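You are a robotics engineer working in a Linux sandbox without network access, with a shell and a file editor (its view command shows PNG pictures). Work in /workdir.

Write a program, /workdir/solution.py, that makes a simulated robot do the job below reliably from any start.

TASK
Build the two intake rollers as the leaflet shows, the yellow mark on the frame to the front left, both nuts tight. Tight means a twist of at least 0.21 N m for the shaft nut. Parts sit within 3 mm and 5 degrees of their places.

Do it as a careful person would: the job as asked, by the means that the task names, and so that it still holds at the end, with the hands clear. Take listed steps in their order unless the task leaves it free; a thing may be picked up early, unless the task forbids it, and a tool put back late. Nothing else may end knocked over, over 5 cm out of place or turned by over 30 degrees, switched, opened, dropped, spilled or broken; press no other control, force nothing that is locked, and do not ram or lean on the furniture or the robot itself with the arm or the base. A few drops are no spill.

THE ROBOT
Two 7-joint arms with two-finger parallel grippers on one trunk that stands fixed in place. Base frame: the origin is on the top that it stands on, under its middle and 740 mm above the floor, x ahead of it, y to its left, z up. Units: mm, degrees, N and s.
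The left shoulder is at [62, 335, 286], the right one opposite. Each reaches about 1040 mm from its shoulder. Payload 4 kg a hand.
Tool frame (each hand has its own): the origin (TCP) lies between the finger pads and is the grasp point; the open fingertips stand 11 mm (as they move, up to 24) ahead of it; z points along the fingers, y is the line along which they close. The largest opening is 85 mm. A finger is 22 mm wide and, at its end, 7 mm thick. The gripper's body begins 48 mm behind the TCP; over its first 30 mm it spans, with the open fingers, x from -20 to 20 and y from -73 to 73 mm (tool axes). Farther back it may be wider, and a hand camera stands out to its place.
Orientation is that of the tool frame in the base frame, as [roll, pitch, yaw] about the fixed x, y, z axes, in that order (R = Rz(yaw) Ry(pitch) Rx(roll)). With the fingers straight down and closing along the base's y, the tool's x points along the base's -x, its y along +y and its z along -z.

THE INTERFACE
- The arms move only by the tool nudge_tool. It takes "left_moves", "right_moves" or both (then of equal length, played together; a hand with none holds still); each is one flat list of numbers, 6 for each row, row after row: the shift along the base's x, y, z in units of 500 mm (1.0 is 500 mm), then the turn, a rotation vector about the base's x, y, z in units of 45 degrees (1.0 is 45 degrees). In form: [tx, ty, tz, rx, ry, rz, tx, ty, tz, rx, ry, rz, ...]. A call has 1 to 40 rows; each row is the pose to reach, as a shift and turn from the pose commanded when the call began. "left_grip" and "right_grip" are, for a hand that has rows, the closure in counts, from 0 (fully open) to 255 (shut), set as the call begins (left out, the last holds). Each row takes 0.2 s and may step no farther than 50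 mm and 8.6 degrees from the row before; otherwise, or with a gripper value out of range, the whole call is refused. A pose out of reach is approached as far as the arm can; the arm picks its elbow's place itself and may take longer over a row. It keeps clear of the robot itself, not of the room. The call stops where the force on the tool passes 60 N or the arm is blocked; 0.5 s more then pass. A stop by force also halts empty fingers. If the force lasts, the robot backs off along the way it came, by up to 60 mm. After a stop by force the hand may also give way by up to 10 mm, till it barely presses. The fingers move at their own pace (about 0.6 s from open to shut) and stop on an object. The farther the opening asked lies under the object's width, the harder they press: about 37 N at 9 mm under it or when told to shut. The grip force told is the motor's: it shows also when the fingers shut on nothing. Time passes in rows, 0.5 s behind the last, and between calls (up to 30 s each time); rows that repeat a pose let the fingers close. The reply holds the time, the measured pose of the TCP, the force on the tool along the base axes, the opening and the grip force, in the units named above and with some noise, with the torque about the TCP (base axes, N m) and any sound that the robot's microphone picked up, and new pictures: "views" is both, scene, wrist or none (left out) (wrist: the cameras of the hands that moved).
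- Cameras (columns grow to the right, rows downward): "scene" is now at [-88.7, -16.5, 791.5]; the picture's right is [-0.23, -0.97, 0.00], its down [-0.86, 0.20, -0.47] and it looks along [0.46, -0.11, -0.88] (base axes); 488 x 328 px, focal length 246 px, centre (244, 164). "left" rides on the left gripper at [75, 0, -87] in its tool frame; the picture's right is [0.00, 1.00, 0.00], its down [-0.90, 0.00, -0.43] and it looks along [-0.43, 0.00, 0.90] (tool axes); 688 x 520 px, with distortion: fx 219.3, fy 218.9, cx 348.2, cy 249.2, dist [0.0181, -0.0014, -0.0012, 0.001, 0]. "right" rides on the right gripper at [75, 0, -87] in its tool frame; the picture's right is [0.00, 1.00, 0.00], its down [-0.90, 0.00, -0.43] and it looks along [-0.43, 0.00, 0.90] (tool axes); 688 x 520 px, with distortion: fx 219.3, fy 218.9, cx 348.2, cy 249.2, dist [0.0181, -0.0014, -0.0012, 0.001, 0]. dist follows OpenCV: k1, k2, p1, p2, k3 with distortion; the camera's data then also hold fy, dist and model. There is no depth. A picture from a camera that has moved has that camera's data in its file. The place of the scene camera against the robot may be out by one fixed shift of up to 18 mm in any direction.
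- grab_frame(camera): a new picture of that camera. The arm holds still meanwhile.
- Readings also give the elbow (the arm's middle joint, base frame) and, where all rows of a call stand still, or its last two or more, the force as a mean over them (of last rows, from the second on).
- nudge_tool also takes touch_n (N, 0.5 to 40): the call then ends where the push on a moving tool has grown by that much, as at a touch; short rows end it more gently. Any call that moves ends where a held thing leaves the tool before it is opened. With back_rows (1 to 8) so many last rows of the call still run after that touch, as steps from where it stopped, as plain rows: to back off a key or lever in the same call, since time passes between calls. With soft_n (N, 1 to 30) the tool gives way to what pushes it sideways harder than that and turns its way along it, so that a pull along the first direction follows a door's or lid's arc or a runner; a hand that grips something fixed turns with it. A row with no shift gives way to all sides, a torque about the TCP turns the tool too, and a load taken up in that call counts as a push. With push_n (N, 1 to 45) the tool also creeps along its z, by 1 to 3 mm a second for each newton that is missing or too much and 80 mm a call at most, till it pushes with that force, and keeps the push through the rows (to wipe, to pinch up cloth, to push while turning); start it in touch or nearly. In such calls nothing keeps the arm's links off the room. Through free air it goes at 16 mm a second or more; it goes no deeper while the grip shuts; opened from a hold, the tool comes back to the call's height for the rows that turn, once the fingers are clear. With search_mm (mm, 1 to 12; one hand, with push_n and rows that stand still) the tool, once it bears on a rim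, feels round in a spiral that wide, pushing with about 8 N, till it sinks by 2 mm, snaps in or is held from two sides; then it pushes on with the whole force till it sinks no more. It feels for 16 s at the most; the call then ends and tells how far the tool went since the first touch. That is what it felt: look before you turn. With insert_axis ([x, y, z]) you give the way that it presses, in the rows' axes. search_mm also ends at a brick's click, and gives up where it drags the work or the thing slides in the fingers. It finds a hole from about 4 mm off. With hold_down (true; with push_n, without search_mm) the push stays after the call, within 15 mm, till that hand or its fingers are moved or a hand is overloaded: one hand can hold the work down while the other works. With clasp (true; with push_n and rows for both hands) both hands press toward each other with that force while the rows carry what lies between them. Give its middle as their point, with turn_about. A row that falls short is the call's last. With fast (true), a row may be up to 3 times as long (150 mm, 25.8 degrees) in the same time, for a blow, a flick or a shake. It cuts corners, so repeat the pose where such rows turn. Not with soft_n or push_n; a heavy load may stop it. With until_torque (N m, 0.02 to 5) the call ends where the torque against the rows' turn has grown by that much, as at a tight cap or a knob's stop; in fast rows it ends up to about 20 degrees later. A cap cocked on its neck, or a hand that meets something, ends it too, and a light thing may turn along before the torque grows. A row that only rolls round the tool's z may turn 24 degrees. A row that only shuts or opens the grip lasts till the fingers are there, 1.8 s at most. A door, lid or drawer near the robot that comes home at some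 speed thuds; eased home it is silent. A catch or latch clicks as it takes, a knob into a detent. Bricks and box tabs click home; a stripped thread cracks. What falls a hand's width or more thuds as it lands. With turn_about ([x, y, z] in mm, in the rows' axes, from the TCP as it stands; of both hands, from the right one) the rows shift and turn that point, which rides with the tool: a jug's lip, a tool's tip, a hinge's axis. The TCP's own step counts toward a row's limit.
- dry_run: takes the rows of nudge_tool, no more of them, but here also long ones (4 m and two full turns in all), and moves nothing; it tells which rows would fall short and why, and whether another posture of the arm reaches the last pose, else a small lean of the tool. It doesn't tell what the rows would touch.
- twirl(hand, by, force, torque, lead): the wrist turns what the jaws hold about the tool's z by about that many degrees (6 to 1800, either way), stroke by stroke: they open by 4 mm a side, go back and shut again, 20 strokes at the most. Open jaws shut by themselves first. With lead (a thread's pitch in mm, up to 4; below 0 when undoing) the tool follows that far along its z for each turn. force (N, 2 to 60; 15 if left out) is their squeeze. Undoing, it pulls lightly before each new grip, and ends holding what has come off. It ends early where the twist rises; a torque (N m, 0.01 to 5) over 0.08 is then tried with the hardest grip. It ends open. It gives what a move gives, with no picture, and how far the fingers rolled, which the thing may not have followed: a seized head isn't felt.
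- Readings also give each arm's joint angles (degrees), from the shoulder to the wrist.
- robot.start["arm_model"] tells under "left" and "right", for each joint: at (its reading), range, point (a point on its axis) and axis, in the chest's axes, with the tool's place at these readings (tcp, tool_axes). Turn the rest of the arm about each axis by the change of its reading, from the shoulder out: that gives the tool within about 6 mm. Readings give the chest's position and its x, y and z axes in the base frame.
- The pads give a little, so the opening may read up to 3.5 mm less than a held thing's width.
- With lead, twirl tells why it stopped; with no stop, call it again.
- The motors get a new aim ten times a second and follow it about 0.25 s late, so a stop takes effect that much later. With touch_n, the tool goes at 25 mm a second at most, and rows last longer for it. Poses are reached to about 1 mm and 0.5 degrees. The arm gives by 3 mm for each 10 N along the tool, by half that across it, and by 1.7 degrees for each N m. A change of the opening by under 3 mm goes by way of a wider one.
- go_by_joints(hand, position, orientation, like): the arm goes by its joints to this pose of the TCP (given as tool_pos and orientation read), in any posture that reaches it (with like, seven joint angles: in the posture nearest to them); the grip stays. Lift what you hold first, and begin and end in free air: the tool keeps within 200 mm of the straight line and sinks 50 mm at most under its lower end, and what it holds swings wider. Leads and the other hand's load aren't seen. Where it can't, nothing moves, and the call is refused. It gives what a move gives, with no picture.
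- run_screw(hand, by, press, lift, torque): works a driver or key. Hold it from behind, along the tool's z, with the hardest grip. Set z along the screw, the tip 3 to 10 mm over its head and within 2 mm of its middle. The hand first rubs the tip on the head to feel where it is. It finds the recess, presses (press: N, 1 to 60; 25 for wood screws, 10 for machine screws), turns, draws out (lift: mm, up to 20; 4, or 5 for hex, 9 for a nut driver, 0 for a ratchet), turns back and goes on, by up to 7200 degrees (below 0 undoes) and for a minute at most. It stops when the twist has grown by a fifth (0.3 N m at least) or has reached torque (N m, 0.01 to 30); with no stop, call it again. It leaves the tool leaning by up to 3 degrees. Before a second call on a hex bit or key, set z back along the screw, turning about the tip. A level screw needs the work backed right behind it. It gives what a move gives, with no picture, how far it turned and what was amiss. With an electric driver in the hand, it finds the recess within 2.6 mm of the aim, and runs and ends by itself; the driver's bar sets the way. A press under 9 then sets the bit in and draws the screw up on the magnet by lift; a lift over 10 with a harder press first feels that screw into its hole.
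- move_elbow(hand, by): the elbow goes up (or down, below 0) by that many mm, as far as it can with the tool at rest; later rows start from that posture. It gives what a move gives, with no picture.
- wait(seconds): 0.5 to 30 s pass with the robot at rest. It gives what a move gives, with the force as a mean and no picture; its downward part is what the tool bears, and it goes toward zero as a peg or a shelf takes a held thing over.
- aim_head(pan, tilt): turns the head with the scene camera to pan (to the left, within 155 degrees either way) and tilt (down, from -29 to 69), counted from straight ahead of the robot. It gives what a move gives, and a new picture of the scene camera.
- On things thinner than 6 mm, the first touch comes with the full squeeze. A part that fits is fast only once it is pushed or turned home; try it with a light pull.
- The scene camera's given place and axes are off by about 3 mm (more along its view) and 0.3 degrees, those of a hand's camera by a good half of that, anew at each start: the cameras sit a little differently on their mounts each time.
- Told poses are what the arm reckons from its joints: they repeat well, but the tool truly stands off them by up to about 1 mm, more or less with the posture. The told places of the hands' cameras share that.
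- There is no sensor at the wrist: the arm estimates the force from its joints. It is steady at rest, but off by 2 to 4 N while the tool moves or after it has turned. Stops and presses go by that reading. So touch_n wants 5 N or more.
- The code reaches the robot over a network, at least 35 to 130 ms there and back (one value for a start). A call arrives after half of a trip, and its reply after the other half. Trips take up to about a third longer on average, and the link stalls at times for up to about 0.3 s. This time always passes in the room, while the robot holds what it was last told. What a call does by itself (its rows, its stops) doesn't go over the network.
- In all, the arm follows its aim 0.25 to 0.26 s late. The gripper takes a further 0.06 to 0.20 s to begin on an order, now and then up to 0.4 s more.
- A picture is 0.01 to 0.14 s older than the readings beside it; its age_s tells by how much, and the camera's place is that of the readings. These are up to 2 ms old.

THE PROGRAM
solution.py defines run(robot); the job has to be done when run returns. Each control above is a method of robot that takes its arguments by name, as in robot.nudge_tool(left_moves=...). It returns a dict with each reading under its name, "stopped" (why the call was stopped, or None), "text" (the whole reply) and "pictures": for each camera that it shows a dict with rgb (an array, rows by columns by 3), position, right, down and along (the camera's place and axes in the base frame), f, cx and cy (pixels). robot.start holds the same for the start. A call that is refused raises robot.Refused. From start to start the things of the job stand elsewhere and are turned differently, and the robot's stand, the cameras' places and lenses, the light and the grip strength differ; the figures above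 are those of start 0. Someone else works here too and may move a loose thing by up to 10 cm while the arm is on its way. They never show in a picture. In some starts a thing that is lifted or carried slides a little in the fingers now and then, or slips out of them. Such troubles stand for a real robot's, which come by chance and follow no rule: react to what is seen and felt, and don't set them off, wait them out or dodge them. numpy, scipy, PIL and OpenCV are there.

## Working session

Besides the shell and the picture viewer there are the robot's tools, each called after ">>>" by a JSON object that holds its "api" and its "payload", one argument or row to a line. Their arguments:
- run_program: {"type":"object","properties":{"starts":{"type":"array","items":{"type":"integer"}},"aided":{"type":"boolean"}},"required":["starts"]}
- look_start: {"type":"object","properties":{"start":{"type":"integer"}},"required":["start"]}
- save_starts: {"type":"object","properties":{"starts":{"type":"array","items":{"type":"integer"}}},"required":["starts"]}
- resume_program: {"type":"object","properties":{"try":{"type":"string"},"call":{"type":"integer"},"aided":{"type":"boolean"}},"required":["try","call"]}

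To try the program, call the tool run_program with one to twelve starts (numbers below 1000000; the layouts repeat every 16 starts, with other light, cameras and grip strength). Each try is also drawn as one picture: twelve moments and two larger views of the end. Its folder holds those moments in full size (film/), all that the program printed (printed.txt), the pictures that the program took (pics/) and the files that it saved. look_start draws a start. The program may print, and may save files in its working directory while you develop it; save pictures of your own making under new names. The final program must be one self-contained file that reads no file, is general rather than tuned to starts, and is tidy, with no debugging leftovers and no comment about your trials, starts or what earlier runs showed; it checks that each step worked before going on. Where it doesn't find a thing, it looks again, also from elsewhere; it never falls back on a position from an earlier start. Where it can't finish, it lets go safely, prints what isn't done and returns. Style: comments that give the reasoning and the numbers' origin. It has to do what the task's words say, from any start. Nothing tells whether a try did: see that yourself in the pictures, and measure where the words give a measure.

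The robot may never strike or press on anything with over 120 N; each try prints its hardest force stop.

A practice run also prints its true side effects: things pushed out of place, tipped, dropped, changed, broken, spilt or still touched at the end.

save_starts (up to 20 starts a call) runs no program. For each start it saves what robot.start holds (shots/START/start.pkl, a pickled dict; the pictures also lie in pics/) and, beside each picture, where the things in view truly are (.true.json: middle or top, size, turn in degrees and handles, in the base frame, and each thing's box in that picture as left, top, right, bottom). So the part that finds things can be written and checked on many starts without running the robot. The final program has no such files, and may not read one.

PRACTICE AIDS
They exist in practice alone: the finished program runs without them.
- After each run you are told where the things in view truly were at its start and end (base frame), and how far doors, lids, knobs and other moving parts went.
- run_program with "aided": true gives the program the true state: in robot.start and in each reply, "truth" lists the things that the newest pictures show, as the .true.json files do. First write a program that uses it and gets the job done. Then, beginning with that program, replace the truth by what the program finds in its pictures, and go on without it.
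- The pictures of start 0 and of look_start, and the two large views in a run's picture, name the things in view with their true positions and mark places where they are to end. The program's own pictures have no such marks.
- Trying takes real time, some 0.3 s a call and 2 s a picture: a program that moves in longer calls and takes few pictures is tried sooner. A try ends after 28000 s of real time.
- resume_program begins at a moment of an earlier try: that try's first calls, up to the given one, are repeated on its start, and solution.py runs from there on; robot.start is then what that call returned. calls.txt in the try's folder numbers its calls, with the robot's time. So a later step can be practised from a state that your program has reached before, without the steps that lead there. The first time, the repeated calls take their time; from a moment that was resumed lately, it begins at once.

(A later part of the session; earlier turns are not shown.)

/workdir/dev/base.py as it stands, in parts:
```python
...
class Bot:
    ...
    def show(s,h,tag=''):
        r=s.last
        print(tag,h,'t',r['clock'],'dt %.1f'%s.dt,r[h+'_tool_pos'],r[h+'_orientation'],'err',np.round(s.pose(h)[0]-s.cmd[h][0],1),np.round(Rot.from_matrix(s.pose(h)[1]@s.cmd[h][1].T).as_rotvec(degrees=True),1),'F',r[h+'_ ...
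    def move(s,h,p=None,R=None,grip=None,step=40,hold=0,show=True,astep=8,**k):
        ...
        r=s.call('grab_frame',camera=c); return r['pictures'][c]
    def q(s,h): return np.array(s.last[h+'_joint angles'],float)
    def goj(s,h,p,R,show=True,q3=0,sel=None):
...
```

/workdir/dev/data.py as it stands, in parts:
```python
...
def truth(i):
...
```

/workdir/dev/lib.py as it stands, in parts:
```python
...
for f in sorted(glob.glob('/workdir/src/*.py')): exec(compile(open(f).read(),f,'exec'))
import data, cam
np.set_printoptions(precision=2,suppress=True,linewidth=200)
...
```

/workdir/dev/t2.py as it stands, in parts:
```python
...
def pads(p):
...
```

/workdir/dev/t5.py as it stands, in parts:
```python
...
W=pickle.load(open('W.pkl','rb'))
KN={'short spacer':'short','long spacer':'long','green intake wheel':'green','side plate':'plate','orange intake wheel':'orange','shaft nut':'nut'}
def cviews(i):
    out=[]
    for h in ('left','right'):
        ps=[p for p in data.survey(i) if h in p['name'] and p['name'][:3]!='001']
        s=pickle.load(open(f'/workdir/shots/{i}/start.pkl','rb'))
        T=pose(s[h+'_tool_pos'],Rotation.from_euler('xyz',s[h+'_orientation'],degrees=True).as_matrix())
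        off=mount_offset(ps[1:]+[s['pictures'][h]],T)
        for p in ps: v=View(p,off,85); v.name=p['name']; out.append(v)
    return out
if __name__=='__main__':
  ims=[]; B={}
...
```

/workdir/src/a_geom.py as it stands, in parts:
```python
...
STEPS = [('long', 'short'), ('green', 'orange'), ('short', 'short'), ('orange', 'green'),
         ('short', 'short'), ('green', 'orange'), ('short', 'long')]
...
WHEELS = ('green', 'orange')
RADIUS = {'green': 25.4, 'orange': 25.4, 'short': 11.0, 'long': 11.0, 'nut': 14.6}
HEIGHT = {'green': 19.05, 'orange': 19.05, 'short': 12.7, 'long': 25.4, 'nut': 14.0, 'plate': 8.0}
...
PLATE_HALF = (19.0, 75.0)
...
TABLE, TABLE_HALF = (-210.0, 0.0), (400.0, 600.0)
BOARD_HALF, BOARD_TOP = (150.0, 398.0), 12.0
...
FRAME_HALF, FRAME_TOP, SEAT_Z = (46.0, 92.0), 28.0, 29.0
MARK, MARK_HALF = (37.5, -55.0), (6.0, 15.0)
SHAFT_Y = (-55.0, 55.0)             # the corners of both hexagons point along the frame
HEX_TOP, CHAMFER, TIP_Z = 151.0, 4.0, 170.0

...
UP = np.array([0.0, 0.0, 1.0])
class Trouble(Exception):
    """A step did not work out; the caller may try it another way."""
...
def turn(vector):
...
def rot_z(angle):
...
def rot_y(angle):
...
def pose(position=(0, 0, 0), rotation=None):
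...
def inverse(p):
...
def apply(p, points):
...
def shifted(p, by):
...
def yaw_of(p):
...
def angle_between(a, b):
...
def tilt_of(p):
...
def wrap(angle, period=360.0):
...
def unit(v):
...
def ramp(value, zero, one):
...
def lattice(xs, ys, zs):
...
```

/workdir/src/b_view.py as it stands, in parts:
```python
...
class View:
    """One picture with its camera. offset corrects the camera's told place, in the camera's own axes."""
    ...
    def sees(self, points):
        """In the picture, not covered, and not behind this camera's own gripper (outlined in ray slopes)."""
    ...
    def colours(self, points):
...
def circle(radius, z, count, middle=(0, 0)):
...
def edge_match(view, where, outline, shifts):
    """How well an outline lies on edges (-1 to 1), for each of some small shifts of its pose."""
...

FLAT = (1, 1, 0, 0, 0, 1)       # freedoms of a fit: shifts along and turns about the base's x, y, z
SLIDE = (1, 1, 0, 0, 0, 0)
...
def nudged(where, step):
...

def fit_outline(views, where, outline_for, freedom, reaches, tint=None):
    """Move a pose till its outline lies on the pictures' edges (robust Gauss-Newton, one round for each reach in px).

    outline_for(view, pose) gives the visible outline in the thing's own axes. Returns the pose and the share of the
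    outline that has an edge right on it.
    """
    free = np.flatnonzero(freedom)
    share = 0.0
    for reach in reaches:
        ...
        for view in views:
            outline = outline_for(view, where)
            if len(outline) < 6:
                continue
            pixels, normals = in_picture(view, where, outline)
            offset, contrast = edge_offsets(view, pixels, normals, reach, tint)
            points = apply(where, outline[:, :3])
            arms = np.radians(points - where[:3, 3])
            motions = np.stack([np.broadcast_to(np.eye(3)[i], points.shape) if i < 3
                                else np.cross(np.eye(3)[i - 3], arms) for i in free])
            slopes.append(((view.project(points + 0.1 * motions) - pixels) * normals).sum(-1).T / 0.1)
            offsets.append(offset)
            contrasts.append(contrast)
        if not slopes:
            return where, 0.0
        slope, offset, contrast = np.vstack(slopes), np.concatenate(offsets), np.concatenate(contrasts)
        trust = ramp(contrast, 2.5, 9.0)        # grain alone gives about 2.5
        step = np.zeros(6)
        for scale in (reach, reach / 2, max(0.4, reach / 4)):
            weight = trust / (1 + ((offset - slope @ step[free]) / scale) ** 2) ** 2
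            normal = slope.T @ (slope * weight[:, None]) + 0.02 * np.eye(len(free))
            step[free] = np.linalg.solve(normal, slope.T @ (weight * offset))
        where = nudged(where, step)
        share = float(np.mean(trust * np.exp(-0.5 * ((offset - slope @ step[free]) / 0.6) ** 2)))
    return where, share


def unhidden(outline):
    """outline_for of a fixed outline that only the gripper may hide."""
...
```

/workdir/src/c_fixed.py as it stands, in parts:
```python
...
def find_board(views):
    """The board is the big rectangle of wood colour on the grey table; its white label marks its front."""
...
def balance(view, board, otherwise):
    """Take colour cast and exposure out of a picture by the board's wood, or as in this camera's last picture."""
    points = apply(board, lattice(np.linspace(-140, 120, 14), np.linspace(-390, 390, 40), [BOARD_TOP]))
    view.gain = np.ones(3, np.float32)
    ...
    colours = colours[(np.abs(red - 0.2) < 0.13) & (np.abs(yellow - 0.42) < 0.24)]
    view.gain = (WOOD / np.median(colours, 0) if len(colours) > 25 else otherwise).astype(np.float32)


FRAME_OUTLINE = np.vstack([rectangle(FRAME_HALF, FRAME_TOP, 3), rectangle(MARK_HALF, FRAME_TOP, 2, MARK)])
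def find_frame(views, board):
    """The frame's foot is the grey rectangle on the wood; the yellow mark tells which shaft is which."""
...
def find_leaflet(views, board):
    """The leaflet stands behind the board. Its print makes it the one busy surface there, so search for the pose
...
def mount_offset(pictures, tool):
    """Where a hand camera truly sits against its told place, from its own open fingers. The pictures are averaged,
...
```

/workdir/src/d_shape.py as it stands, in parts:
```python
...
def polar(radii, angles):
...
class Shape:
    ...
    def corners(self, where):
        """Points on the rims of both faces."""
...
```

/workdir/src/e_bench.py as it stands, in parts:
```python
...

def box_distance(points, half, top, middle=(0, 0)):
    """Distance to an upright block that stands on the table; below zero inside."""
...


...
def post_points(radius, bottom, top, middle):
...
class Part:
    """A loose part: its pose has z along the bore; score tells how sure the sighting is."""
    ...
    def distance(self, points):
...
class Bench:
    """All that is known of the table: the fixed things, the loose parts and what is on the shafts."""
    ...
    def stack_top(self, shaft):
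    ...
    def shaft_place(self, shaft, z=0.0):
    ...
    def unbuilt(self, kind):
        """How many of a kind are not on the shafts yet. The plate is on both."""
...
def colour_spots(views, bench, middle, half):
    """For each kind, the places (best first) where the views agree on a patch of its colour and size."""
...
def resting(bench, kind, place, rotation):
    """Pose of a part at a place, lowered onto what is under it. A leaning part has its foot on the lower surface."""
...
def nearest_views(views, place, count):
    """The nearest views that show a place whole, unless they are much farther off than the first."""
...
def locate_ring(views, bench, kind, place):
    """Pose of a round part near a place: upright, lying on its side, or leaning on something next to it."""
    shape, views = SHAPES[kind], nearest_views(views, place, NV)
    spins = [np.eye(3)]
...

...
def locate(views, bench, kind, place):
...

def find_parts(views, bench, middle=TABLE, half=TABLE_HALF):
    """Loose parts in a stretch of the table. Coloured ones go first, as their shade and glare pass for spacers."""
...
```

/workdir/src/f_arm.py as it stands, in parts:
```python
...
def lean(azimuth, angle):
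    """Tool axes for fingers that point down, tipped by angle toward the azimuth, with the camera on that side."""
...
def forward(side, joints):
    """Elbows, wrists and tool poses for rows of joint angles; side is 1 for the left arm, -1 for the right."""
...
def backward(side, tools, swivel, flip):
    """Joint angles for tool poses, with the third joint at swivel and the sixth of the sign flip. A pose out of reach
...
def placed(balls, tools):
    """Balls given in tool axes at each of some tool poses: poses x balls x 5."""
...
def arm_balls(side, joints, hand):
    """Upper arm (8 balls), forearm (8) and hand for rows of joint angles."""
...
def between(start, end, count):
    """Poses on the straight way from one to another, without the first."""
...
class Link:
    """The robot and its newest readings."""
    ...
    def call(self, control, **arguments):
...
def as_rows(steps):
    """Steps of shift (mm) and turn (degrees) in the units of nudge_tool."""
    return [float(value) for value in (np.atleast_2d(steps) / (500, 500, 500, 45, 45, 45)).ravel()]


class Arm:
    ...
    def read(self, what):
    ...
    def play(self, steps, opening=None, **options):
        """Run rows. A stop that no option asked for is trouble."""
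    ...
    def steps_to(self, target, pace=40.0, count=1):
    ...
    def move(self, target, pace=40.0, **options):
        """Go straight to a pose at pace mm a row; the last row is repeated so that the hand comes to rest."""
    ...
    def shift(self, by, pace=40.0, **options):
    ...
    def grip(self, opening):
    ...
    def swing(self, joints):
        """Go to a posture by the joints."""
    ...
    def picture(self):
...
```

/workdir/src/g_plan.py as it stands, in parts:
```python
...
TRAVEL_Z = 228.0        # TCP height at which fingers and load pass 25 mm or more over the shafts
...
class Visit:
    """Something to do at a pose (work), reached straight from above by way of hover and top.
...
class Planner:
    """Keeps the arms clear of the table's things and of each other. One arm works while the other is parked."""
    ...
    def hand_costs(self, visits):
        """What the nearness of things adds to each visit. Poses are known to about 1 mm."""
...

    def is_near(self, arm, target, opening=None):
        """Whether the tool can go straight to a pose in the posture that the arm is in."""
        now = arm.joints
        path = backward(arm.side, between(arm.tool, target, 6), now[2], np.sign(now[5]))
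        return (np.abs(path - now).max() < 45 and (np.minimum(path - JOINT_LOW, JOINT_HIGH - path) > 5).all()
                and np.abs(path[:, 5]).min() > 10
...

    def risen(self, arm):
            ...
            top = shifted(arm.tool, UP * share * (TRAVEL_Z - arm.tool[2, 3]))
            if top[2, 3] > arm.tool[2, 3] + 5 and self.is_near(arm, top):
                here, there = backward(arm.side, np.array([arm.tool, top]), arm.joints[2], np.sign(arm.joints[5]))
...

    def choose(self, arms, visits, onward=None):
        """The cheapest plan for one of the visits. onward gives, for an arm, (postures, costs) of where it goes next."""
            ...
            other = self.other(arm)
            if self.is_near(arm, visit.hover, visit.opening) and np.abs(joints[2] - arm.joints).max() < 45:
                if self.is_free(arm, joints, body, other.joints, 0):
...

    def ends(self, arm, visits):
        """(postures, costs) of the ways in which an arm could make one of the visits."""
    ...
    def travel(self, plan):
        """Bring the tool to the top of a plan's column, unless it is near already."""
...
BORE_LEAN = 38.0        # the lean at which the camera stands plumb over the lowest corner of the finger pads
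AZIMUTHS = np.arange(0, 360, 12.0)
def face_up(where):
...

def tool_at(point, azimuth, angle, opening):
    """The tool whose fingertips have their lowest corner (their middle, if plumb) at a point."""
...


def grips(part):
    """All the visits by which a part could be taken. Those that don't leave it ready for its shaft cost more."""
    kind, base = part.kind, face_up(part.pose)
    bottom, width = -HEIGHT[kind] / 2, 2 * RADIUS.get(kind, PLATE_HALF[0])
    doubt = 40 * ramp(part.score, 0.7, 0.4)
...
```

```bash
cd /workdir; python3 - <<'E'
s=open('src/b_view.py').read()
s=s.replace("def fit_outline(views, where, outline_for, freedom, reaches, tint=None):","def fit_outline(views, where, outline_for, freedom, reaches, tint=None, axes=np.eye(3)):")
s=s.replace("""            motions = np.stack([np.broadcast_to(np.eye(3)[i], points.shape) if i < 3
                                else np.cross(np.eye(3)[i - 3], arms) for i in free])""","""            motions = np.stack([0 * arms + axes[:, i] if i < 3 else np.cross(axes[:, i - 3], arms) for i in free])""")
s=s.replace("        where = nudged(where, step)\n        share","        where = nudged(where, np.r_[axes @ step[:3], axes @ step[3:]])\n        share")
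s=s.replace("shifts along and turns about the base's x, y, z","shifts along and turns about its three axes")
open('src/b_view.py','w').write(s)

s=open('src/g_plan.py').read()
s=s.replace('''    def is_near(self, arm, target, opening=None):
        """Whether the tool can go straight to a pose in the posture that the arm is in."""
        now = arm.joints
        path = backward(arm.side, between(arm.tool, target, 6), now[2], np.sign(now[5]))
        return (np.abs(path - now).max() < 45 and''','''    def is_near(self, arm, targets, opening=None):
        """Whether the tool can go straight from pose to pose with the arm bent the way it is."""
        now = arm.joints
        tools = np.vstack([between(a, b, 6) for a, b in zip([arm.tool] + targets, targets)])
        path = backward(arm.side, tools, now[2], np.sign(now[5]))
        return (np.abs(path - now).max() < 70 and''')
s=s.replace("self.is_near(arm, top)","self.is_near(arm, [top])")
s=s.replace("if self.is_near(arm, visit.hover, visit.opening) and np.abs(joints[2] - arm.joints).max() < 45:","if np.abs(joints[2] - arm.joints).max() < 45 and self.is_near(arm, [visit.hover], visit.opening):")
open('src/g_plan.py','w').write(s)

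s=open('src/e_bench.py').read()
a=s.index('def find_parts')
s=s[:a]+'''def find_parts(views, bench, middle=TABLE, half=TABLE_HALF, known=()):
    """Loose parts in a stretch of the table (board axes), other than the known ones. Coloured kinds go first, as their
    shade and glare would pass for spacers."""
    found, mark = [], apply(bench.frame, (*MARK, FRAME_TOP))

    def is_new(place):
        return all(part.distance(place[None])[0] > 4 for part in [*known, *found])

    for kind, spots in colour_spots(views, bench, middle, half).items():
        count = bench.unbuilt(kind)
        spots = [spot for spot in spots if is_new(spot[1]) and (kind != 'nut' or np.hypot(*(spot[1] - mark)[:2]) > 15)]
        sightings = []
        for colour, place in spots[:count and count + (6 if kind == 'long' else 2)]:
            likely = ramp(colour, 0.0, 0.5 if kind == 'short' else 0.3)
            if likely > SIGHTING:
                sightings.append(locate(views, bench, kind, place))
                sightings[-1].dbg = (colour, sightings[-1].score)  # DEV
                sightings[-1].score *= likely
        for part in sorted(sightings, key=lambda part: -part.score):
            if count and part.score > SIGHTING and is_new(part.place):
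                found.append(part)
                count -= 1
    return found


def locate_held(view, tool, load):
    """Pose of a held part, and the share of its edges found. The pads leave it free to slide between them, to tip about
    the line on which they close and to roll about its bore."""
    shape, expected = SHAPES[load.kind], tool @ load.pose
    bore = expected[:3, 2]
    axes = np.c_[unit(np.cross(tool[:3, 1], bore)), tool[:3, 1], bore]
    slides = lattice(np.arange(-12, 12.1, 0.8), [0], np.arange(-9, 9.1, 1.5))
    best = (-np.inf, expected)
    for tip, roll in product(range(-24, 25, 4), (-10, -5, 0, 5, 10) if load.kind in WHEELS else (0,)):
        guess = pose(expected[:3, 3], turn(axes[:, 1] * tip) @ turn(bore * roll) @ expected[:3, :3])
        score = edge_match(view, guess, shape.outline(view, guess)[::2], slides @ axes.T)
        score -= 0.004 * (np.linalg.norm(slides, axis=1) + abs(tip) / 2)        # most likely it is where it was
        if score.max() > best[0]:
            best = (score.max(), shifted(guess, axes @ slides[score.argmax()]))
    return fit_outline([view], best[1], shape.outline, (1, 1, 1, 0, 1, 1), (2, 1.5, 1.2, 1.2), axes=axes)


def locate_tip(view, place):
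    """The flat end of a stud near a place, or None. From plumb above it mirrors the ceiling light, so it is a bright
    disc within its dark chamfer."""
    shifts = place + lattice(np.arange(-3, 3.1, 0.3), np.arange(-3, 3.1, 0.3), [0])
    inside, outside = (view.colours(shifts[:, None] + circle(TIP_RADIUS + gap, 0, 20)[:, :3]).mean(-1) for gap in (-0.7, 0.9))
    guess = pose(shifts[np.minimum(inside - outside, 60).mean(1).argmax()])
    where, share = fit_outline([view], guess, lambda *_: circle(TIP_RADIUS, 0, 24), SLIDE, (1.5, 1.2), np.full(3, 1 / 3))
    return where[:3, 3] if share > 0.55 else None


'''
s=s.replace("nearest_views(views, place, NV)","nearest_views(views, place, 2)")
s=s.replace('''def box_distance(''','''SIGHTING = 0.42         # least score of a part; real ones mostly get 0.6 to 0.95, edges and shadows 0.2 to 0.4


def box_distance(''',1)
open('src/e_bench.py','w').write(s)
s=open('src/a_geom.py').read()
s=s.replace("HEX_TOP, CHAMFER, TIP_Z = 151.0, 4.0, 170.0","HEX_TOP, CHAMFER, TIP_Z, TIP_RADIUS = 151.0, 4.0, 170.0, 2.9")
open('src/a_geom.py','w').write(s)
E
cat > src/h_build.py <<'E'
# ---------------------------------------------------------------------------------------------------------------------
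# The job
# ---------------------------------------------------------------------------------------------------------------------

TOUCH = 8.0             # N; the arm's force reading is off by up to 4 while it moves
SURVEY_Z = 320.0
SURVEY = [((350, 430), (400, -130)), ((570, 400), (630, -130)), ((630, 130), (570, -400)), ((400, 130), (350, -430))]


class Builder:
    def __init__(self, robot):
        self.link = Link(robot)
        self.arms = (Arm(self.link, 'left'), Arm(self.link, 'right'))
        self.bench = self.planner = None
        self.last_seen = {}         # kind: where one went missing

    # Looking ---------------------------------------------------------------------------------------------------------

    def move_both(self, targets):
        count = max(len(arm.steps_to(target)) for arm, target in zip(self.arms, targets))
        steps = {arm.name: arm.steps_to(target, count=count) for arm, target in zip(self.arms, targets)}
        self.link.call('nudge_tool', **{f'{name}_moves': as_rows([*rows, rows[-1]]) for name, rows in steps.items()})

    def survey(self):
        """Both cameras look down from four places each, well over anything on the table, and the model is set up."""
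        self.move_both([shifted(arm.tool, UP * max(0, SURVEY_Z + 50 - arm.tool[2, 3])) for arm in self.arms])
        for arm, place in zip(self.arms, SURVEY[0]):
            arm.swing(backward(arm.side, pose((*place, SURVEY_Z + 50), lean(0, 10))[None], 0, 1)[0])
        shots = {arm: [] for arm in self.arms}
        for places in SURVEY:
            self.move_both([pose((*place, SURVEY_Z), lean(0, 10)) for place in places])
            for arm in self.arms:
                shots[arm].append((arm.picture(), [each.joints for each in self.arms]))
        views = []
        for arm in self.arms:
            arm.offset = mount_offset([picture for picture, _ in shots[arm]], arm.tool)
            views += [View(picture, arm.offset, WIDE_OPEN) for picture, _ in shots[arm]]
        board = find_board(views)
        owners = [(arm, postures) for arm in self.arms for _, postures in shots[arm]]
        for view, (arm, _) in zip(views, owners):
            arm.gain = balance(view, board, arm.gain)
        self.bench = Bench(board, find_frame(views, board), find_leaflet(views, board))
        self.planner = Planner(self.bench, self.arms)
        for view, (arm, postures) in zip(views, owners):
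            self.cover(view, arm, postures)
        self.bench.parts = find_parts(views, self.bench)

    def cover(self, view, owner, postures):
        """Mark in a picture all that hides the table: the fixed things and the arms."""
        self.bench.cover(view)
        ball = unit(lattice(*[(-1, -0.4, 0.4, 1)] * 3))
        for arm, joints in zip(self.arms, postures):
            view.cover(post_points(BASE_RADIUS + 4, 0, SHOULDER[2], SHOULDER[:2] * (1, arm.side)))
            balls = arm_balls(arm.side, joints, arm.balls())[0]
            for *middle, radius, _ in balls[:16] if arm is owner else balls:
                view.cover(middle + ball * (radius + 5))

    def look(self, arm):
        """A new picture. If the hand holds a part, its pose in the fingers is measured anew."""
        view = View(arm.picture(), arm.offset, arm.opening)
        arm.gain = balance(view, self.bench.board, arm.gain)
        if arm.load is not None:
            where, arm.load.score = locate_held(view, arm.tool, arm.load)
            arm.load.pose = inverse(arm.tool) @ where
            view.cover(SHAPES[arm.load.kind].corners(where @ np.diag([1.1, 1.1, 1, 1])))
        self.cover(view, arm, [each.joints for each in self.arms])
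        return view

    def refresh(self, views, place, reach):
        """Bring the loose parts around a place up to date. Those that the views don't show are kept."""
        def local(point):
            return apply(inverse(self.bench.board), point)[:2]

        def in_sight(part):
            rim = SHAPES[part.kind].corners(part.pose)
            return max(view.sees(rim).mean() for view in views) > 0.9

        kept = [part for part in self.bench.parts
                if np.abs(local(part.place) - local(place)).max() > reach - 6 or not in_sight(part)]
        found = find_parts(views, self.bench, local(place), (reach, reach), kept)
        self.bench.parts = kept + found
        return found

    def inspect(self, plan):
        """Look at a part from two sides at close range, ending over it. Returns it as now seen, or None if it has gone."""
        arm, visit = plan.arm, plan.visit
        back = -unit((visit.work[:3, 0] + visit.work[:3, 2]) * (1, 1, 0))
        asides = [shifted(visit.hover, rot_z(angle) @ back * far + UP * high)
                  for far, high in ((80, 0), (80, 50), (50, 20)) for angle in (0, 40, -40, 75, -75)]
        arm.move(next((aside for aside in asides if self.planner.is_near(arm, [aside, visit.hover], visit.opening)), arm.tool),
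                 opening=visit.opening)
        views = [self.look(arm)]
        arm.move(visit.hover)
        views.append(self.look(arm))
        for part in self.refresh(views, visit.part.place, 75):
            if part.kind == visit.part.kind and np.linalg.norm(part.place - visit.part.place) < 15:
                return part
        self.bench.parts = [part for part in self.bench.parts if part is not visit.part]
        self.refresh(views, visit.part.place, 150)
        self.last_seen[visit.part.kind] = visit.part.place
        return None

    def search(self, kind):
        """Look over the table, starting where a part of this kind went missing, till one shows."""
        places = list(apply(self.bench.board, lattice((100, -120, -400), np.linspace(-460, 460, 5), [0])))
        if kind in self.last_seen:
            lost = self.last_seen.pop(kind) * (1, 1, 0)
            places = [lost] + sorted(places, key=lambda place: np.linalg.norm(place - lost))
        for place in places:
            tools = [pose(place + UP * high - lean(azimuth, 15) @ CAMERA - rot_z(azimuth)[:, 0] * 50, lean(azimuth, 15))
                     for azimuth in AZIMUTHS[::2] for high in (320, 420)]
            try:
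                plan = self.planner.choose(self.arms, [Visit(tool, WIDE_OPEN, WIDE_OPEN, tool[2, 3] / 10, hover=0) for tool in tools])
            except Trouble:
                continue
            self.planner.travel(plan)
            plan.arm.move(plan.visit.work, opening=WIDE_OPEN)
            if any(part.kind == kind and part.score > 0.6 for part in self.refresh([self.look(plan.arm)], place, 220)):
                return

    # Taking and setting down -----------------------------------------------------------------------------------------

    def pick(self, kind, onward):
        """Take the part of a kind that is easiest to get, once a close look has confirmed it. Returns the arm."""
        seen = None
        for _ in range(6):
            if not any(part.kind == kind for part in self.bench.parts):
                self.search(kind)
            parts = [seen] if seen else [part for part in self.bench.parts if part.kind == kind]
            if not parts:
                raise Trouble('no such part is to be seen on the table')
            plan = self.planner.choose(self.arms, [visit for part in parts for visit in grips(part)], onward)
            if seen and plan.legs is None and np.linalg.norm(plan.visit.hover[:3, 3] - plan.arm.tool[:3, 3]) < 60:
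                self.take(plan)
                return plan.arm
            self.planner.travel(plan)
            seen = self.inspect(plan)
        raise Trouble('the part is never where it was seen')

    def take(self, plan):
        arm, visit, part = plan.arm, plan.visit, plan.visit.part
        self.last_seen[part.kind] = part.place
        arm.move(shifted(visit.work, UP * 40), opening=visit.opening)
        arm.move(visit.work, pace=5, touch_n=TOUCH)
        if arm.tool[2, 3] - visit.work[2, 3] > 2.5:
            raise Trouble('a finger met something on the way down')
        arm.grip(visit.shut - 10)
        if not -3.5 < arm.opening - visit.shut < 1.5:
            raise Trouble('the fingers did not close on the part')
        held = inverse(arm.tool) @ part.pose
        held[1, 3] = 0      # the fingers centre it, and square it to their pads
        aim = np.sign(held[1, 2]) * np.eye(3)[1] if abs(held[1, 2]) > 0.7 else unit(held[:3, 2] * (1, 0, 1))
        arm.load = Part(part.kind, nudged(held, np.r_[0, 0, 0, np.degrees(np.cross(held[:3, 2], aim))]))
        arm.load.width = arm.opening
        self.bench.parts.remove(part)
        arm.move(visit.top, pace=25)
        self.look(arm)

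    def release(self, arm):
        """Open a little, and draw the hand straight up."""
        width, arm.load = arm.opening, None
        arm.grip(width + 11)
        arm.shift(UP * 30, pace=15)

    def set_down(self, arm):
        """Put the held part on a free spot of the board, on its face if the grip allows, to take it again there."""
        load, bench = arm.load, self.bench
        # A ring falls onto its face while its middle is over it; 20 degrees are kept in hand.
        tippy = np.degrees(np.arctan2(2 * RADIUS.get(load.kind, PLATE_HALF[0]), HEIGHT[load.kind])) - 20
        tilts = {angle: tilt_of(face_up(pose(rotation=lean(0, angle)) @ load.pose)) for angle in range(-12, 61, 6)}
        angles = sorted(tilts, key=tilts.get, reverse=min(tilts.values()) > tippy)[:1 if min(tilts.values()) < 80 else None]
        spots = apply(bench.board, lattice(np.arange(-90, 91, 20), np.arange(-310, 311, 20), [BOARD_TOP + 6]))
        room = self.planner.room(np.c_[spots, np.zeros(len(spots)), np.ones(len(spots))][:, None])[1]
        room = np.minimum(room, np.hypot(*(spots - bench.frame[:3, 3])[:, :2].T) - 120)
        visits = []
        for _ in range(4):
            spot, free = spots[room.argmax()], room.max()
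            room[np.linalg.norm(spots - spot, axis=1) < 70] = -np.inf
            for azimuth, angle in product(AZIMUTHS[::2], angles):
                tool = pose(spot - lean(azimuth, angle) @ load.place, lean(azimuth, angle))
                balls = placed(arm.balls(), tool[None])[0]
                tool = shifted(tool, UP * (BOARD_TOP + 2 - (balls[:, 2] - balls[:, 3]).min()))
                clash = self.planner.room(placed(arm.balls(), tool[None]))[1][0]
                visits.append(Visit(tool, load.width + 11, load.width, 30 * ramp(free, 60, 30) + 100 * ramp(clash, 3, 0)))
        plan = self.planner.choose([arm], visits)
        self.planner.travel(plan)
        arm.move(plan.visit.hover)
        arm.move(shifted(plan.visit.work, -UP), pace=5, touch_n=TOUCH)
        where = arm.tool @ load.pose
        self.release(arm)
        if min(tilts.values()) <= tippy:
            where = nudged(where, np.r_[0, 0, 0, unit(np.cross(face_up(where)[:3, 2], UP)) * tilt_of(face_up(where))])
        bench.parts.append(Part(load.kind, resting(bench, load.kind, where[:3, 3], where[:3, :3])))

    def fetch(self, kind, shaft):
        """Get a part into the fingers the way it goes onto its shaft. Returns the arm."""
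        usual = inverse(tool_at(-UP * HEIGHT[kind] / 4, 90, 0 if kind in ('plate', 'nut') else BORE_LEAN, width_of(kind)))
        onward = {arm: self.planner.ends(arm, self.shaft_visits(kind, usual, shaft, True)) for arm in self.arms}
        for _ in range(4):
            arm = self.pick(kind, onward)
            if self.sits_well(arm.load):
                return arm
            self.set_down(arm)
        raise Trouble('the part never sat well in the fingers')

    @staticmethod
    def sits_well(load):
        """Rings have to show the camera their bore; the nut has to turn with the wrist; all have to be well on the pads."""
        held = face_up(pose(rotation=lean(0, 20)) @ load.pose)
        bore = lean(0, 20).T @ held[:3, 2]
        if load.score < 0.3:
            return False
        if load.kind == 'plate':
            return angle_between(bore, -UP) < 12 and abs(load.place[0]) < 12
        if load.kind == 'nut':
            return angle_between(bore, -UP) < 6 and abs(load.place[0]) < 4
        return angle_between(bore, unit(CAMERA - load.place)) < 6 and angle_between(bore, lean(0, BORE_LEAN)[2]) < 8

    # Building --------------------------------------------------------------------------------------------------------

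    def aimed(self, held, place, yaw):
        """The tool pose that brings a held part's middle to a place, level, at a yaw against the frame."""
        level = pose(rotation=lean(0, 20))
        return pose(place, self.bench.frame[:3, :3] @ rot_z(yaw)) @ inverse(inverse(level) @ face_up(level @ held))

    def seat(self, kind, shaft):
        """Where the middle of the next part belongs."""
        z = self.bench.stack_top(shaft) + HEIGHT[kind] / 2
        return self.bench.frame[:3, 3] + UP * z if kind == 'plate' else self.bench.shaft_place(shaft, z)

    def shaft_visits(self, kind, held, shaft, any_yaw=False):
        visits = []
        for yaw in (0, 180) if kind == 'plate' else range(0, 360, 60) if kind in WHEELS and not any_yaw else AZIMUTHS:
            tool = self.aimed(held, self.seat(kind, shaft), yaw)
            # The camera's housing, 4 mm ahead of its lens, must stay off the stud: the lowest ring slides the rest.
            short = max(0.0, TIP_Z + 14 - apply(tool, CAMERA)[2])
            visits.append(Visit(shifted(tool, UP * short), width_of(kind) + 11, width_of(kind),
                                hover=TIP_Z + 6 - self.bench.stack_top(shaft) - short))
            visits[-1].yaw = yaw
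        return visits

    def follow_frame(self, view):
        """The frame is loose, and each posture of the arm has its own error, so its place is taken from each picture."""
        outline = unhidden(FRAME_OUTLINE)
        shifts = lattice(np.arange(-8, 8.1, 1), np.arange(-8, 8.1, 1), [0])
        frame = self.bench.frame
        frame = shifted(frame, shifts[edge_match(view, frame, outline(view, frame), shifts).argmax()])
        frame, share = fit_outline([view], frame, outline, FLAT, (3, 2, 1.5))
        log('frame', (frame - self.bench.frame)[:2, 3], yaw_of(frame) - yaw_of(self.bench.frame), share, len(outline(view, frame)))  # DEV
        if share > 0.3:
            self.bench.frame = frame

    def thread_ring(self, arm, shaft):
        load, bench = arm.load, self.bench
        plan = self.planner.choose([arm], self.shaft_visits(load.kind, load.pose, shaft))
        self.planner.travel(plan)
        half = HEIGHT[load.kind] / 2

        def bottom():
            return apply(arm.tool, load.place)[2] - half

        arm.move(plan.visit.hover, pace=15)
        view = self.look(arm)
        self.follow_frame(view)
        tip = locate_tip(view, bench.shaft_place(shaft, TIP_Z))
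        log('tip', None if tip is None else tip - bench.shaft_place(shaft, TIP_Z))  # DEV
        if tip is None:
            tip = bench.shaft_place(shaft, TIP_Z)

        def over(z):
            return self.aimed(load.pose, (*tip[:2], z + half), plan.visit.yaw)

        seat = bench.stack_top(shaft)
        lowest = max(seat, apply(plan.visit.work, load.place)[2] - half)
        if arm.move(over(HEX_TOP + 6), pace=5, touch_n=TOUCH)['stopped']:
            raise Trouble('the ring met the stud')
        log('above', apply(arm.tool, load.place) - tip)  # DEV
        entered = max(HEX_TOP - CHAMFER - 7, seat + 2)
        arm.move(over(entered), pace=3, touch_n=6)
        log('entry', apply(arm.tool, load.place) - tip, bottom(), arm.read('wrist_force'))  # DEV
        for radius in (1.0, 1.8, 2.5):
            if bottom() < HEX_TOP - CHAMFER - 4:
                break
            steps = np.zeros((20, 6))
            steps[:-1, :2] = polar(radius * np.minimum(1, np.arange(1, 20) / 12), np.arange(19) * 50)
            arm.play(steps, push_n=5, insert_axis=[0, 0, -1])
            log('spiral', radius, apply(arm.tool, load.place) - tip, bottom(), arm.read('wrist_force'))  # DEV
        else:
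            raise Trouble('the ring does not go onto the hexagon')
        arm.shift(UP * (lowest - (2 if lowest < seat + 1 else 0) - bottom()), pace=5, touch_n=TOUCH + 2)
        log('seat', apply(arm.tool, load.place) - tip, bottom() - seat, lowest - seat, arm.read('wrist_force'))  # DEV
        if bottom() > lowest + 3:
            raise Trouble('the ring binds on the shaft')
        self.release(arm)
        bench.stacks[shaft].append(load.kind)
        arm.shift(UP * (TRAVEL_Z - arm.tool[2, 3]))

    def build(self):
        self.survey()
        for kinds in STEPS:
            for shaft, kind in enumerate(kinds):
                self.thread_ring(self.fetch(kind, shaft), shaft)


def run(robot):
    Builder(robot).build()
E
python3 - <<'E'
s=open('/workdir/src/c_fixed.py').read()
s=s.replace('''else otherwise).astype(np.float32)
''','''else otherwise).astype(np.float32)
    return view.gain
''')
open('/workdir/src/c_fixed.py','w').write(s)
s=open('/workdir/src/g_plan.py').read()
s=s.replace('''def tool_at(''','''def width_of(kind):
    return 2 * RADIUS.get(kind, PLATE_HALF[0])


def tool_at(''').replace("-HEIGHT[kind] / 2, 2 * RADIUS.get(kind, PLATE_HALF[0])","-HEIGHT[kind] / 2, width_of(kind)")
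open('/workdir/src/g_plan.py','w').write(s)
E
cd dev; sed -i 's/^import data, cam/import data, cam\ndef log(*a): pass/' lib.py; cat > mock.py <<'E'
from lib import *
B=pickle.load(open('/workdir/dev/B.pkl','rb'))
class Mock:
    class Refused(Exception): pass
    def __init__(s):
        s.q={h:backward(sd,pose((*p,320),lean(0,10))[None],0,1)[0] for h,sd,p in zip(('left','right'),(1,-1),SURVEY[-1])}
        s.op={'left':85,'right':85}; s.clock=0; s.start=s.reply(); s.floor={'left':0,'right':0}; s.n=0
    def reply(s):
        r=dict(stopped=None,text='',clock=s.clock)
        for h,sd in (('left',1),('right',-1)):
            T=forward(sd,s.q[h])[2][0]; r[h+'_tool_pos']=T[:3,3]; r[h+'_orientation']=Rotation.from_matrix(T[:3,:3]).as_euler('xyz',degrees=True); r[h+'_joint angles']=s.q[h]; r[h+'_opening']=s.op[h]; r[h+'_wrist_force']=[0,0,0]
        return r
    def go_by_joints(s,hand,position,orientation,like):
        s.clock+=1.4+np.abs(like-s.q[hand]).max()/23; s.q[hand]=np.array(like); s.n+=1; return s.reply()
    def nudge_tool(s,**k):
        for h,sd in (('left',1),('right',-1)):
            if h+'_moves' in k:
                rows=np.reshape(k[h+'_moves'],(-1,6))*(500,500,500,45,45,45); assert len(rows)<=40
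                T=nudged(forward(sd,s.q[h])[2][0],rows[-1]); s.q[h]=backward(sd,T[None],s.q[h][2],np.sign(s.q[h][5]))[0]; s.clock+=.2*len(rows)+.6
                if (s.q[h]<JOINT_LOW).any() or (s.q[h]>JOINT_HIGH).any(): print('LIMIT',s.q[h])
                if h+'_grip' in k: s.op[h]=max(s.floor[h],np.interp(-k[h+'_grip'],-np.array(COUNTS),OPENINGS)); s.floor[h]=0
        return s.reply()
class MB(Builder):
    def look(s,arm): return None
    def follow_frame(s,v): pass
    def inspect(s,plan):
        plan.arm.move(plan.visit.hover,opening=plan.visit.opening); return plan.visit.part
    def take(s,plan):
        s.link.robot.floor[plan.arm.name]=plan.visit.shut-.5; v=plan.visit
        c=s.planner.hand_costs([v])[0]
        if c>10 or v.cost>0 or VERB: print('   take',v.part.kind,v.part.place.round(),round(tilt_of(v.part.pose)),plan.arm.name,'cost',v.cost,round(c),plan.joints[-1].round())
        Builder.take(s,plan)
import lib
lib.locate_tip=lambda v,p:p
KN={'short spacer':'short','long spacer':'long','green intake wheel':'green','side plate':'plate','orange intake wheel':'orange','shaft nut':'nut'}
def make(i):
    m=Mock(); b=MB(m); b.bench=Bench(*B[i][:3]); b.planner=Planner(b.bench,b.arms)
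    for k,p in B[i][3]:
        t=min(data.truth(i),key=lambda t:np.linalg.norm(t['centre']-p[:3,3]))
        if np.linalg.norm(t['centre']-p[:3,3])<15 and k!='plate':
            tl=abs(wrap(t['tilt'],180)); R=np.eye(3)
            if tl>80: R=rot_z(t['yaw'])@rot_y(90)
            elif tl>3:
                l=apply(inverse(b.bench.board),t['centre'])[:2]; j=np.argmax(np.abs(l)-BOARD_HALF); n=b.bench.board[:3,j]*np.sign(l[j]); R=turn(np.cross(UP,n)*tl)
            if tl>80 and VERB: print('lying',t,p[:3,2])
            p=pose(t['centre'],R@rot_z(t['yaw']))
        elif k!='plate': p=resting(b.bench,k,p[:3,3],np.eye(3))
        b.bench.parts.append(Part(k,p))
    b.survey=lambda:None
    return m,b
VERB=len(sys.argv)>2
if __name__=='__main__':
  for i in eval(sys.argv[1]):
    m,b=make(i); t=time.time(); print('start',i)
    try: b.build()
    except Trouble as e:
        print('   TROUBLE',e,b.bench.stacks,[(p.kind,p.place.round(),round(tilt_of(p.pose))) for p in b.bench.parts])
        if VERB: raise
    print('   clock %.0f swings %d cpu %.0f'%(m.clock,m.n,time.time()-t))
E
python3 mock.py "range(0,8)" > /tmp/m0 2>&1 & python3 mock.py "range(8,16)" > /tmp/m1 2>&1; wait; cat /tmp/m0 /tmp/m1
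```

```text
start 0
   TROUBLE the fingers did not close on the part ([], []) [('green', array([538., 217.,  21.]), 0), ('green', array([ 553., -115.,   21.]), 0), ('green', array([ 488., -164.,   21.]), 0), ('orange', array([801., 183.,  19.]), 24), ('orange', array([ 332., -368.,   21.]), 0), ('orange', array([657., -56.,  21.]), 0), ('plate', array([ 195., -288.,   26.]), 0), ('nut', array([682., 219.,  19.]), 0), ('nut', array([647., 258.,  19.]), 0), ('short', array([ 173., -190.,   18.]), 0), ('short', array([ 162., -113.,    6.]), 0), ('short', array([568.,  66.,  18.]), 0), ('short', array([723., 350.,   6.]), 0), ('short', array([ 252., -384.,   18.]), 0), ('short', array([437., 145.,  12.]), 45), ('long', array([754., 256.,  13.]), 0), ('long', array([ 500., -262.,   11.]), 90)]
   clock 12 swings 2 cpu 2
start 1
   take long [570.  99.  24.] 0 right cost 8.0 2 [ 23.  67.  -0.  52. -40.  71. 114.]
   TROUBLE the fingers did not close on the part ([], []) [('green', array([ 679., -203.,   17.]), 19), ('green', array([420., -75.,  21.]), 0), ('green', array([475., 539.,  10.]), 0), ('orange', array([603., 320.,  21.]), 0), ('orange', array([654., -68.,  21.]), 0), ('orange', array([582., 419.,  21.]), 0), ('plate', array([ 495., -266.,   26.]), 0), ('nut', array([406., 449.,  19.]), 0), ('nut', array([476., 463.,  19.]), 0), ('short', array([634.,  27.,  18.]), 0), ('short', array([ 477., -173.,   18.]), 0), ('short', array([644., 215.,  18.]), 0), ('short', array([645., 153.,  18.]), 0), ('short', array([697., 379.,   6.]), 0), ('short', array([349., 257.,   6.]), 0), ('long', array([331., 300.,  11.]), 90), ('long', array([570.,  99.,  24.]), 0)]
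   clock 16 swings 2 cpu 1
start 2
   TROUBLE the fingers did not close on the part ([], []) [('green', array([398., 322.,  21.]), 0), ('green', array([518., -78.,  21.]), 0), ('green', array([ 377., -175.,   21.]), 0), ('orange', array([675., 395.,  18.]), 21), ('orange', array([625.,  -2.,  21.]), 0), ('orange', array([390., 533.,  10.]), 0), ('plate', array([ 494., -266.,   26.]), 0), ('nut', array([417., 457.,  19.]), 0), ('nut', array([498., 439.,  19.]), 0), ('short', array([549., 227.,  18.]), 0), ('short', array([534., 319.,  18.]), 0), ('short', array([450., 213.,  18.]), 0), ('short', array([ 674., -110.,   12.]), 41), ('short', array([ 560., -322.,   11.]), 90), ('short', array([679., 228.,   6.]), 0), ('long', array([323., 438.,  13.]), 0), ('long', array([ 466., -324.,   13.]), 0)]
   clock 18 swings 3 cpu 2
start 3
   TROUBLE the fingers did not close on the part ([], []) [('green', array([420., -75.,  21.]), 0), ('green', array([320., 374.,  10.]), 0), ('green', array([ 632., -234.,   21.]), 0), ('orange', array([464., 270.,  21.]), 0), ('orange', array([ 469., -361.,   10.]), 0), ('orange', array([556., 374.,  21.]), 0), ('plate', array([ 493., -265.,   26.]), 0), ('nut', array([425., 440.,  19.]), 0), ('nut', array([499., 440.,  19.]), 0), ('short', array([ 550., -170.,   18.]), 0), ('short', array([581.,  84.,  18.]), 0), ('short', array([317., 527.,   6.]), 0), ('short', array([570., 152.,  18.]), 0), ('short', array([639., 115.,  18.]), 0), ('short', array([351., 445.,   6.]), 0), ('long', array([632., 219.,  24.]), 0), ('long', array([679., -60.,  13.]), 0)]
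   clock 12 swings 2 cpu 2
start 4
   TROUBLE the fingers did not close on the part ([], []) [('green', array([804.,  53.,  16.]), 17), ('green', array([ 161., -112.,   16.]), 15), ('green', array([ 329., -330.,   21.]), 0), ('orange', array([759., 329.,  10.]), 0), ('orange', array([ 586., -134.,   21.]), 0), ('orange', array([ 431., -296.,   21.]), 0), ('plate', array([ 231., -255.,   26.]), 0), ('nut', array([758., 239.,  19.]), 0), ('nut', array([682., 293.,  19.]), 0), ('short', array([619., 260.,  18.]), 0), ('short', array([731., -39.,   6.]), 0), ('short', array([651., -64.,  18.]), 0), ('short', array([613.,  93.,  18.]), 0), ('short', array([ 281., -233.,   18.]), 0), ('short', array([ 141., -255.,   11.]), 90), ('long', array([599., 210.,  24.]), 0), ('long', array([ 141., -294.,   13.]), 0)]
   clock 13 swings 2 cpu 2
start 5
   TROUBLE the fingers did not close on the part ([], []) [('green', array([ 166., -129.,   19.]), 24), ('green', array([655., -32.,  21.]), 0), ('green', array([556., 216.,  21.]), 0), ('orange', array([ 337., -155.,   21.]), 0), ('orange', array([796., 213.,  21.]), 0), ('orange', array([611.,  83.,  21.]), 0), ('plate', array([ 234., -252.,   26.]), 0), ('nut', array([682., 320.,  19.]), 0), ('nut', array([734., 242.,  19.]), 0), ('short', array([ 481., -120.,   18.]), 0), ('short', array([ 261., -127.,   18.]), 0), ('short', array([738., 360.,   6.]), 0), ('short', array([800.,  83.,  18.]), 0), ('short', array([554., 350.,   6.]), 0), ('short', array([ 412., -334.,    6.]), 0), ('long', array([ 418., -139.,   24.]), 0), ('long', array([709., 276.,  24.]), 0)]
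   clock 13 swings 2 cpu 2
start 6
   TROUBLE the fingers did not close on the part ([], []) [('green', array([708.,  40.,  21.]), 0), ('green', array([228., -85.,  21.]), 0), ('green', array([ 431., -279.,   21.]), 0), ('orange', array([ 545., -105.,   21.]), 0), ('orange', array([ 151., -301.,   10.]), 0), ('orange', array([834., 167.,  21.]), 0), ('plate', array([ 236., -254.,   26.]), 0), ('nut', array([735., 241.,  19.]), 0), ('nut', array([682., 293.,  19.]), 0), ('short', array([611.,  96.,  18.]), 0), ('short', array([ 351., -286.,   18.]), 0), ('short', array([565., -46.,  18.]), 0), ('short', array([ 314., -243.,   18.]), 0), ('short', array([477., 138.,  18.]), 0), ('short', array([623., 306.,  18.]), 0), ('long', array([ 356., -205.,   24.]), 0), ('long', array([607., -67.,  24.]), 0)]
   clock 13 swings 2 cpu 2
start 7
   TROUBLE the fingers did not close on the part ([], []) [('green', array([672., 333.,  19.]), 23), ('green', array([ 350., -185.,   17.]), 18), ('green', array([ 505., -102.,   21.]), 0), ('orange', array([670., 223.,  20.]), 26), ('orange', array([384., 232.,  21.]), 0), ('orange', array([ 655., -240.,   21.]), 0), ('plate', array([ 494., -265.,   26.]), 0), ('nut', array([500., 439.,  19.]), 0), ('nut', array([443., 458.,  19.]), 0), ('short', array([ 611., -357.,    6.]), 0), ('short', array([646., -39.,  18.]), 0), ('short', array([555., 286.,  18.]), 0), ('short', array([594., 159.,  18.]), 0), ('short', array([326., 392.,   6.]), 0), ('short', array([534., 510.,   6.]), 0), ('long', array([576., 391.,  24.]), 0), ('long', array([644.,  43.,  24.]), 0)]
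   clock 13 swings 2 cpu 3
start 8
   TROUBLE the fingers did not close on the part ([], []) [('green', array([ 391., -376.,   21.]), 0), ('green', array([385., 151.,  21.]), 0), ('green', array([ 661., -430.,   21.]), 0), ('orange', array([ 541., -315.,   21.]), 0), ('orange', array([512.,  75.,  21.]), 0), ('orange', array([660.,  50.,  21.]), 0), ('plate', array([ 494., -462.,   26.]), 0), ('nut', array([476., 247.,  19.]), 0), ('nut', array([425., 240.,  19.]), 0), ('short', array([390., -13.,  18.]), 0), ('short', array([ 639., -174.,   18.]), 0), ('short', array([ 620., -121.,   18.]), 0), ('short', array([565., 264.,  18.]), 0), ('short', array([636., 154.,  18.]), 0), ('short', array([676., -26.,   6.]), 0), ('long', array([ 650., -229.,   24.]), 0), ('long', array([379., 268.,  24.]), 0)]
   clock 16 swings 2 cpu 2
start 9
   TROUBLE the fingers did not close on the part ([], []) [('green', array([ 556., -169.,   21.]), 0), ('green', array([738., 363.,  10.]), 0), ('green', array([266., -68.,  21.]), 0), ('orange', array([ 303., -181.,   21.]), 0), ('orange', array([627., -62.,  21.]), 0), ('orange', array([616., 340.,  16.]), 15), ('plate', array([ 234., -253.,   26.]), 0), ('nut', array([702., 288.,  19.]), 0), ('nut', array([758., 240.,  19.]), 0), ('short', array([ 157., -151.,   18.]), 0), ('short', array([ 325., -318.,   18.]), 0), ('short', array([460., 145.,  18.]), 0), ('short', array([762.,  51.,  18.]), 0), ('short', array([711., 199.,  18.]), 0), ('short', array([ 455., -300.,   11.]), 90), ('long', array([658., 134.,  24.]), 0), ('long', array([ 418., -195.,   24.]), 0)]
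   clock 13 swings 2 cpu 2
start 10
   TROUBLE the fingers did not close on the part ([], []) [('green', array([ 593., -126.,   21.]), 0), ('green', array([ 296., -185.,   21.]), 0), ('green', array([546., 172.,  21.]), 0), ('orange', array([ 469., -272.,   18.]), 22), ('orange', array([753.,  13.,  18.]), 23), ('orange', array([632., 116.,  21.]), 0), ('plate', array([ 234., -254.,   26.]), 0), ('nut', array([682., 293.,  19.]), 0), ('nut', array([734., 240.,  19.]), 0), ('short', array([806., 184.,  18.]), 0), ('short', array([132.,  22.,   6.]), 0), ('short', array([ 520., -108.,   18.]), 0), ('short', array([618., -64.,  18.]), 0), ('short', array([683.,  -9.,  18.]), 0), ('short', array([589., 306.,   6.]), 0), ('long', array([814., 129.,  24.]), 0), ('long', array([ 371., -323.,   24.]), 0)]
   clock 12 swings 2 cpu 2
start 11
   TROUBLE the fingers did not close on the part ([], []) [('green', array([250., -67.,  21.]), 0), ('green', array([587., 141.,  21.]), 0), ('green', array([ 194., -309.,   16.]), 15), ('orange', array([ 531., -215.,   17.]), 19), ('orange', array([583., -34.,  21.]), 0), ('orange', array([724.,  66.,  21.]), 0), ('plate', array([ 233., -255.,   26.]), 0), ('nut', array([682., 293.,  19.]), 0), ('nut', array([723., 263.,  19.]), 0), ('short', array([ 505., -150.,   18.]), 0), ('short', array([675.,   4.,  18.]), 0), ('short', array([ 140., -253.,    6.]), 0), ('short', array([ 438., -265.,   18.]), 0), ('short', array([733., -16.,   6.]), 0), ('short', array([695., -62.,  11.]), 90), ('long', array([ 330., -292.,   24.]), 0), ('long', array([735., 333.,  13.]), 0)]
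   clock 12 swings 2 cpu 2
start 12
   TROUBLE the fingers did not close on the part ([], []) [('green', array([644., 373.,  15.]), 14), ('green', array([ 165., -312.,   10.]), 0), ('green', array([ 251., -131.,   21.]), 0), ('orange', array([675., 131.,  21.]), 0), ('orange', array([807.,  90.,  21.]), 0), ('orange', array([ 506., -118.,   21.]), 0), ('plate', array([ 234., -254.,   26.]), 0), ('nut', array([753., 230.,  19.]), 0), ('nut', array([682., 293.,  19.]), 0), ('short', array([572., -35.,  18.]), 0), ('short', array([ 337., -167.,   18.]), 0), ('short', array([ 234., -349.,   11.]), 90), ('short', array([617., -85.,  18.]), 0), ('short', array([739.,  25.,  18.]), 0), ('short', array([ 540., -214.,   11.]), 90), ('long', array([ 450., -264.,   24.]), 0), ('long', array([460., 147.,  24.]), 0)]
   clock 12 swings 2 cpu 2
start 13
   TROUBLE the fingers did not close on the part ([], []) [('green', array([ 502., -334.,   15.]), 14), ('green', array([ 382., -119.,   21.]), 0), ('green', array([421., 282.,  21.]), 0), ('orange', array([655., 419.,  21.]), 0), ('orange', array([ 663., -101.,   21.]), 0), ('orange', array([671., 334.,  19.]), 25), ('plate', array([ 494., -264.,   26.]), 0), ('nut', array([425., 440.,  19.]), 0), ('nut', array([477., 456.,  19.]), 0), ('short', array([431., 530.,   6.]), 0), ('short', array([522., 534.,   6.]), 0), ('short', array([643.,   3.,  18.]), 0), ('short', array([355., 433.,  12.]), 41), ('short', array([598., 129.,  18.]), 0), ('short', array([686., 121.,   6.]), 0), ('long', array([ 531., -122.,   24.]), 0), ('long', array([590., 290.,  24.]), 0)]
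   clock 13 swings 2 cpu 2
start 14
   TROUBLE the fingers did not close on the part ([], []) [('green', array([ 359., -369.,   19.]), 25), ('green', array([ 450., -345.,   21.]), 0), ('green', array([650., 157.,  21.]), 0), ('orange', array([ 675., -273.,   18.]), 21), ('orange', array([455.,  42.,  21.]), 0), ('orange', array([659., -42.,  21.]), 0), ('plate', array([ 494., -467.,   26.]), 0), ('nut', array([499., 240.,  19.]), 0), ('nut', array([444., 223.,  19.]), 0), ('short', array([402., -21.,  18.]), 0), ('short', array([ 598., -227.,   18.]), 0), ('short', array([395., 313.,  11.]), 90), ('short', array([ 658., -396.,   18.]), 0), ('short', array([ 597., -129.,   18.]), 0), ('short', array([564., 310.,   6.]), 0), ('long', array([ 688., -336.,   13.]), 0), ('long', array([569.,   4.,  24.]), 0)]
   clock 16 swings 2 cpu 2
start 15
   TROUBLE the fingers did not close on the part ([], []) [('green', array([630., -53.,  21.]), 0), ('green', array([513., -64.,  21.]), 0), ('green', array([423., 314.,  21.]), 0), ('orange', array([ 674., -163.,   18.]), 22), ('orange', array([671., 147.,  19.]), 24), ('orange', array([676., 351.,  18.]), 20), ('plate', array([ 495., -264.,   26.]), 0), ('nut', array([425., 440.,  19.]), 0), ('nut', array([517., 443.,  19.]), 0), ('short', array([ 612., -215.,   18.]), 0), ('short', array([ 489., -209.,   18.]), 0), ('short', array([629.,  30.,  18.]), 0), ('short', array([440., 499.,  12.]), 42), ('short', array([559., 362.,  18.]), 0), ('short', array([510., 313.,  18.]), 0), ('long', array([330., 352.,  13.]), 0), ('long', array([ 486., -357.,   13.]), 0)]
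   clock 17 swings 3 cpu 3
```

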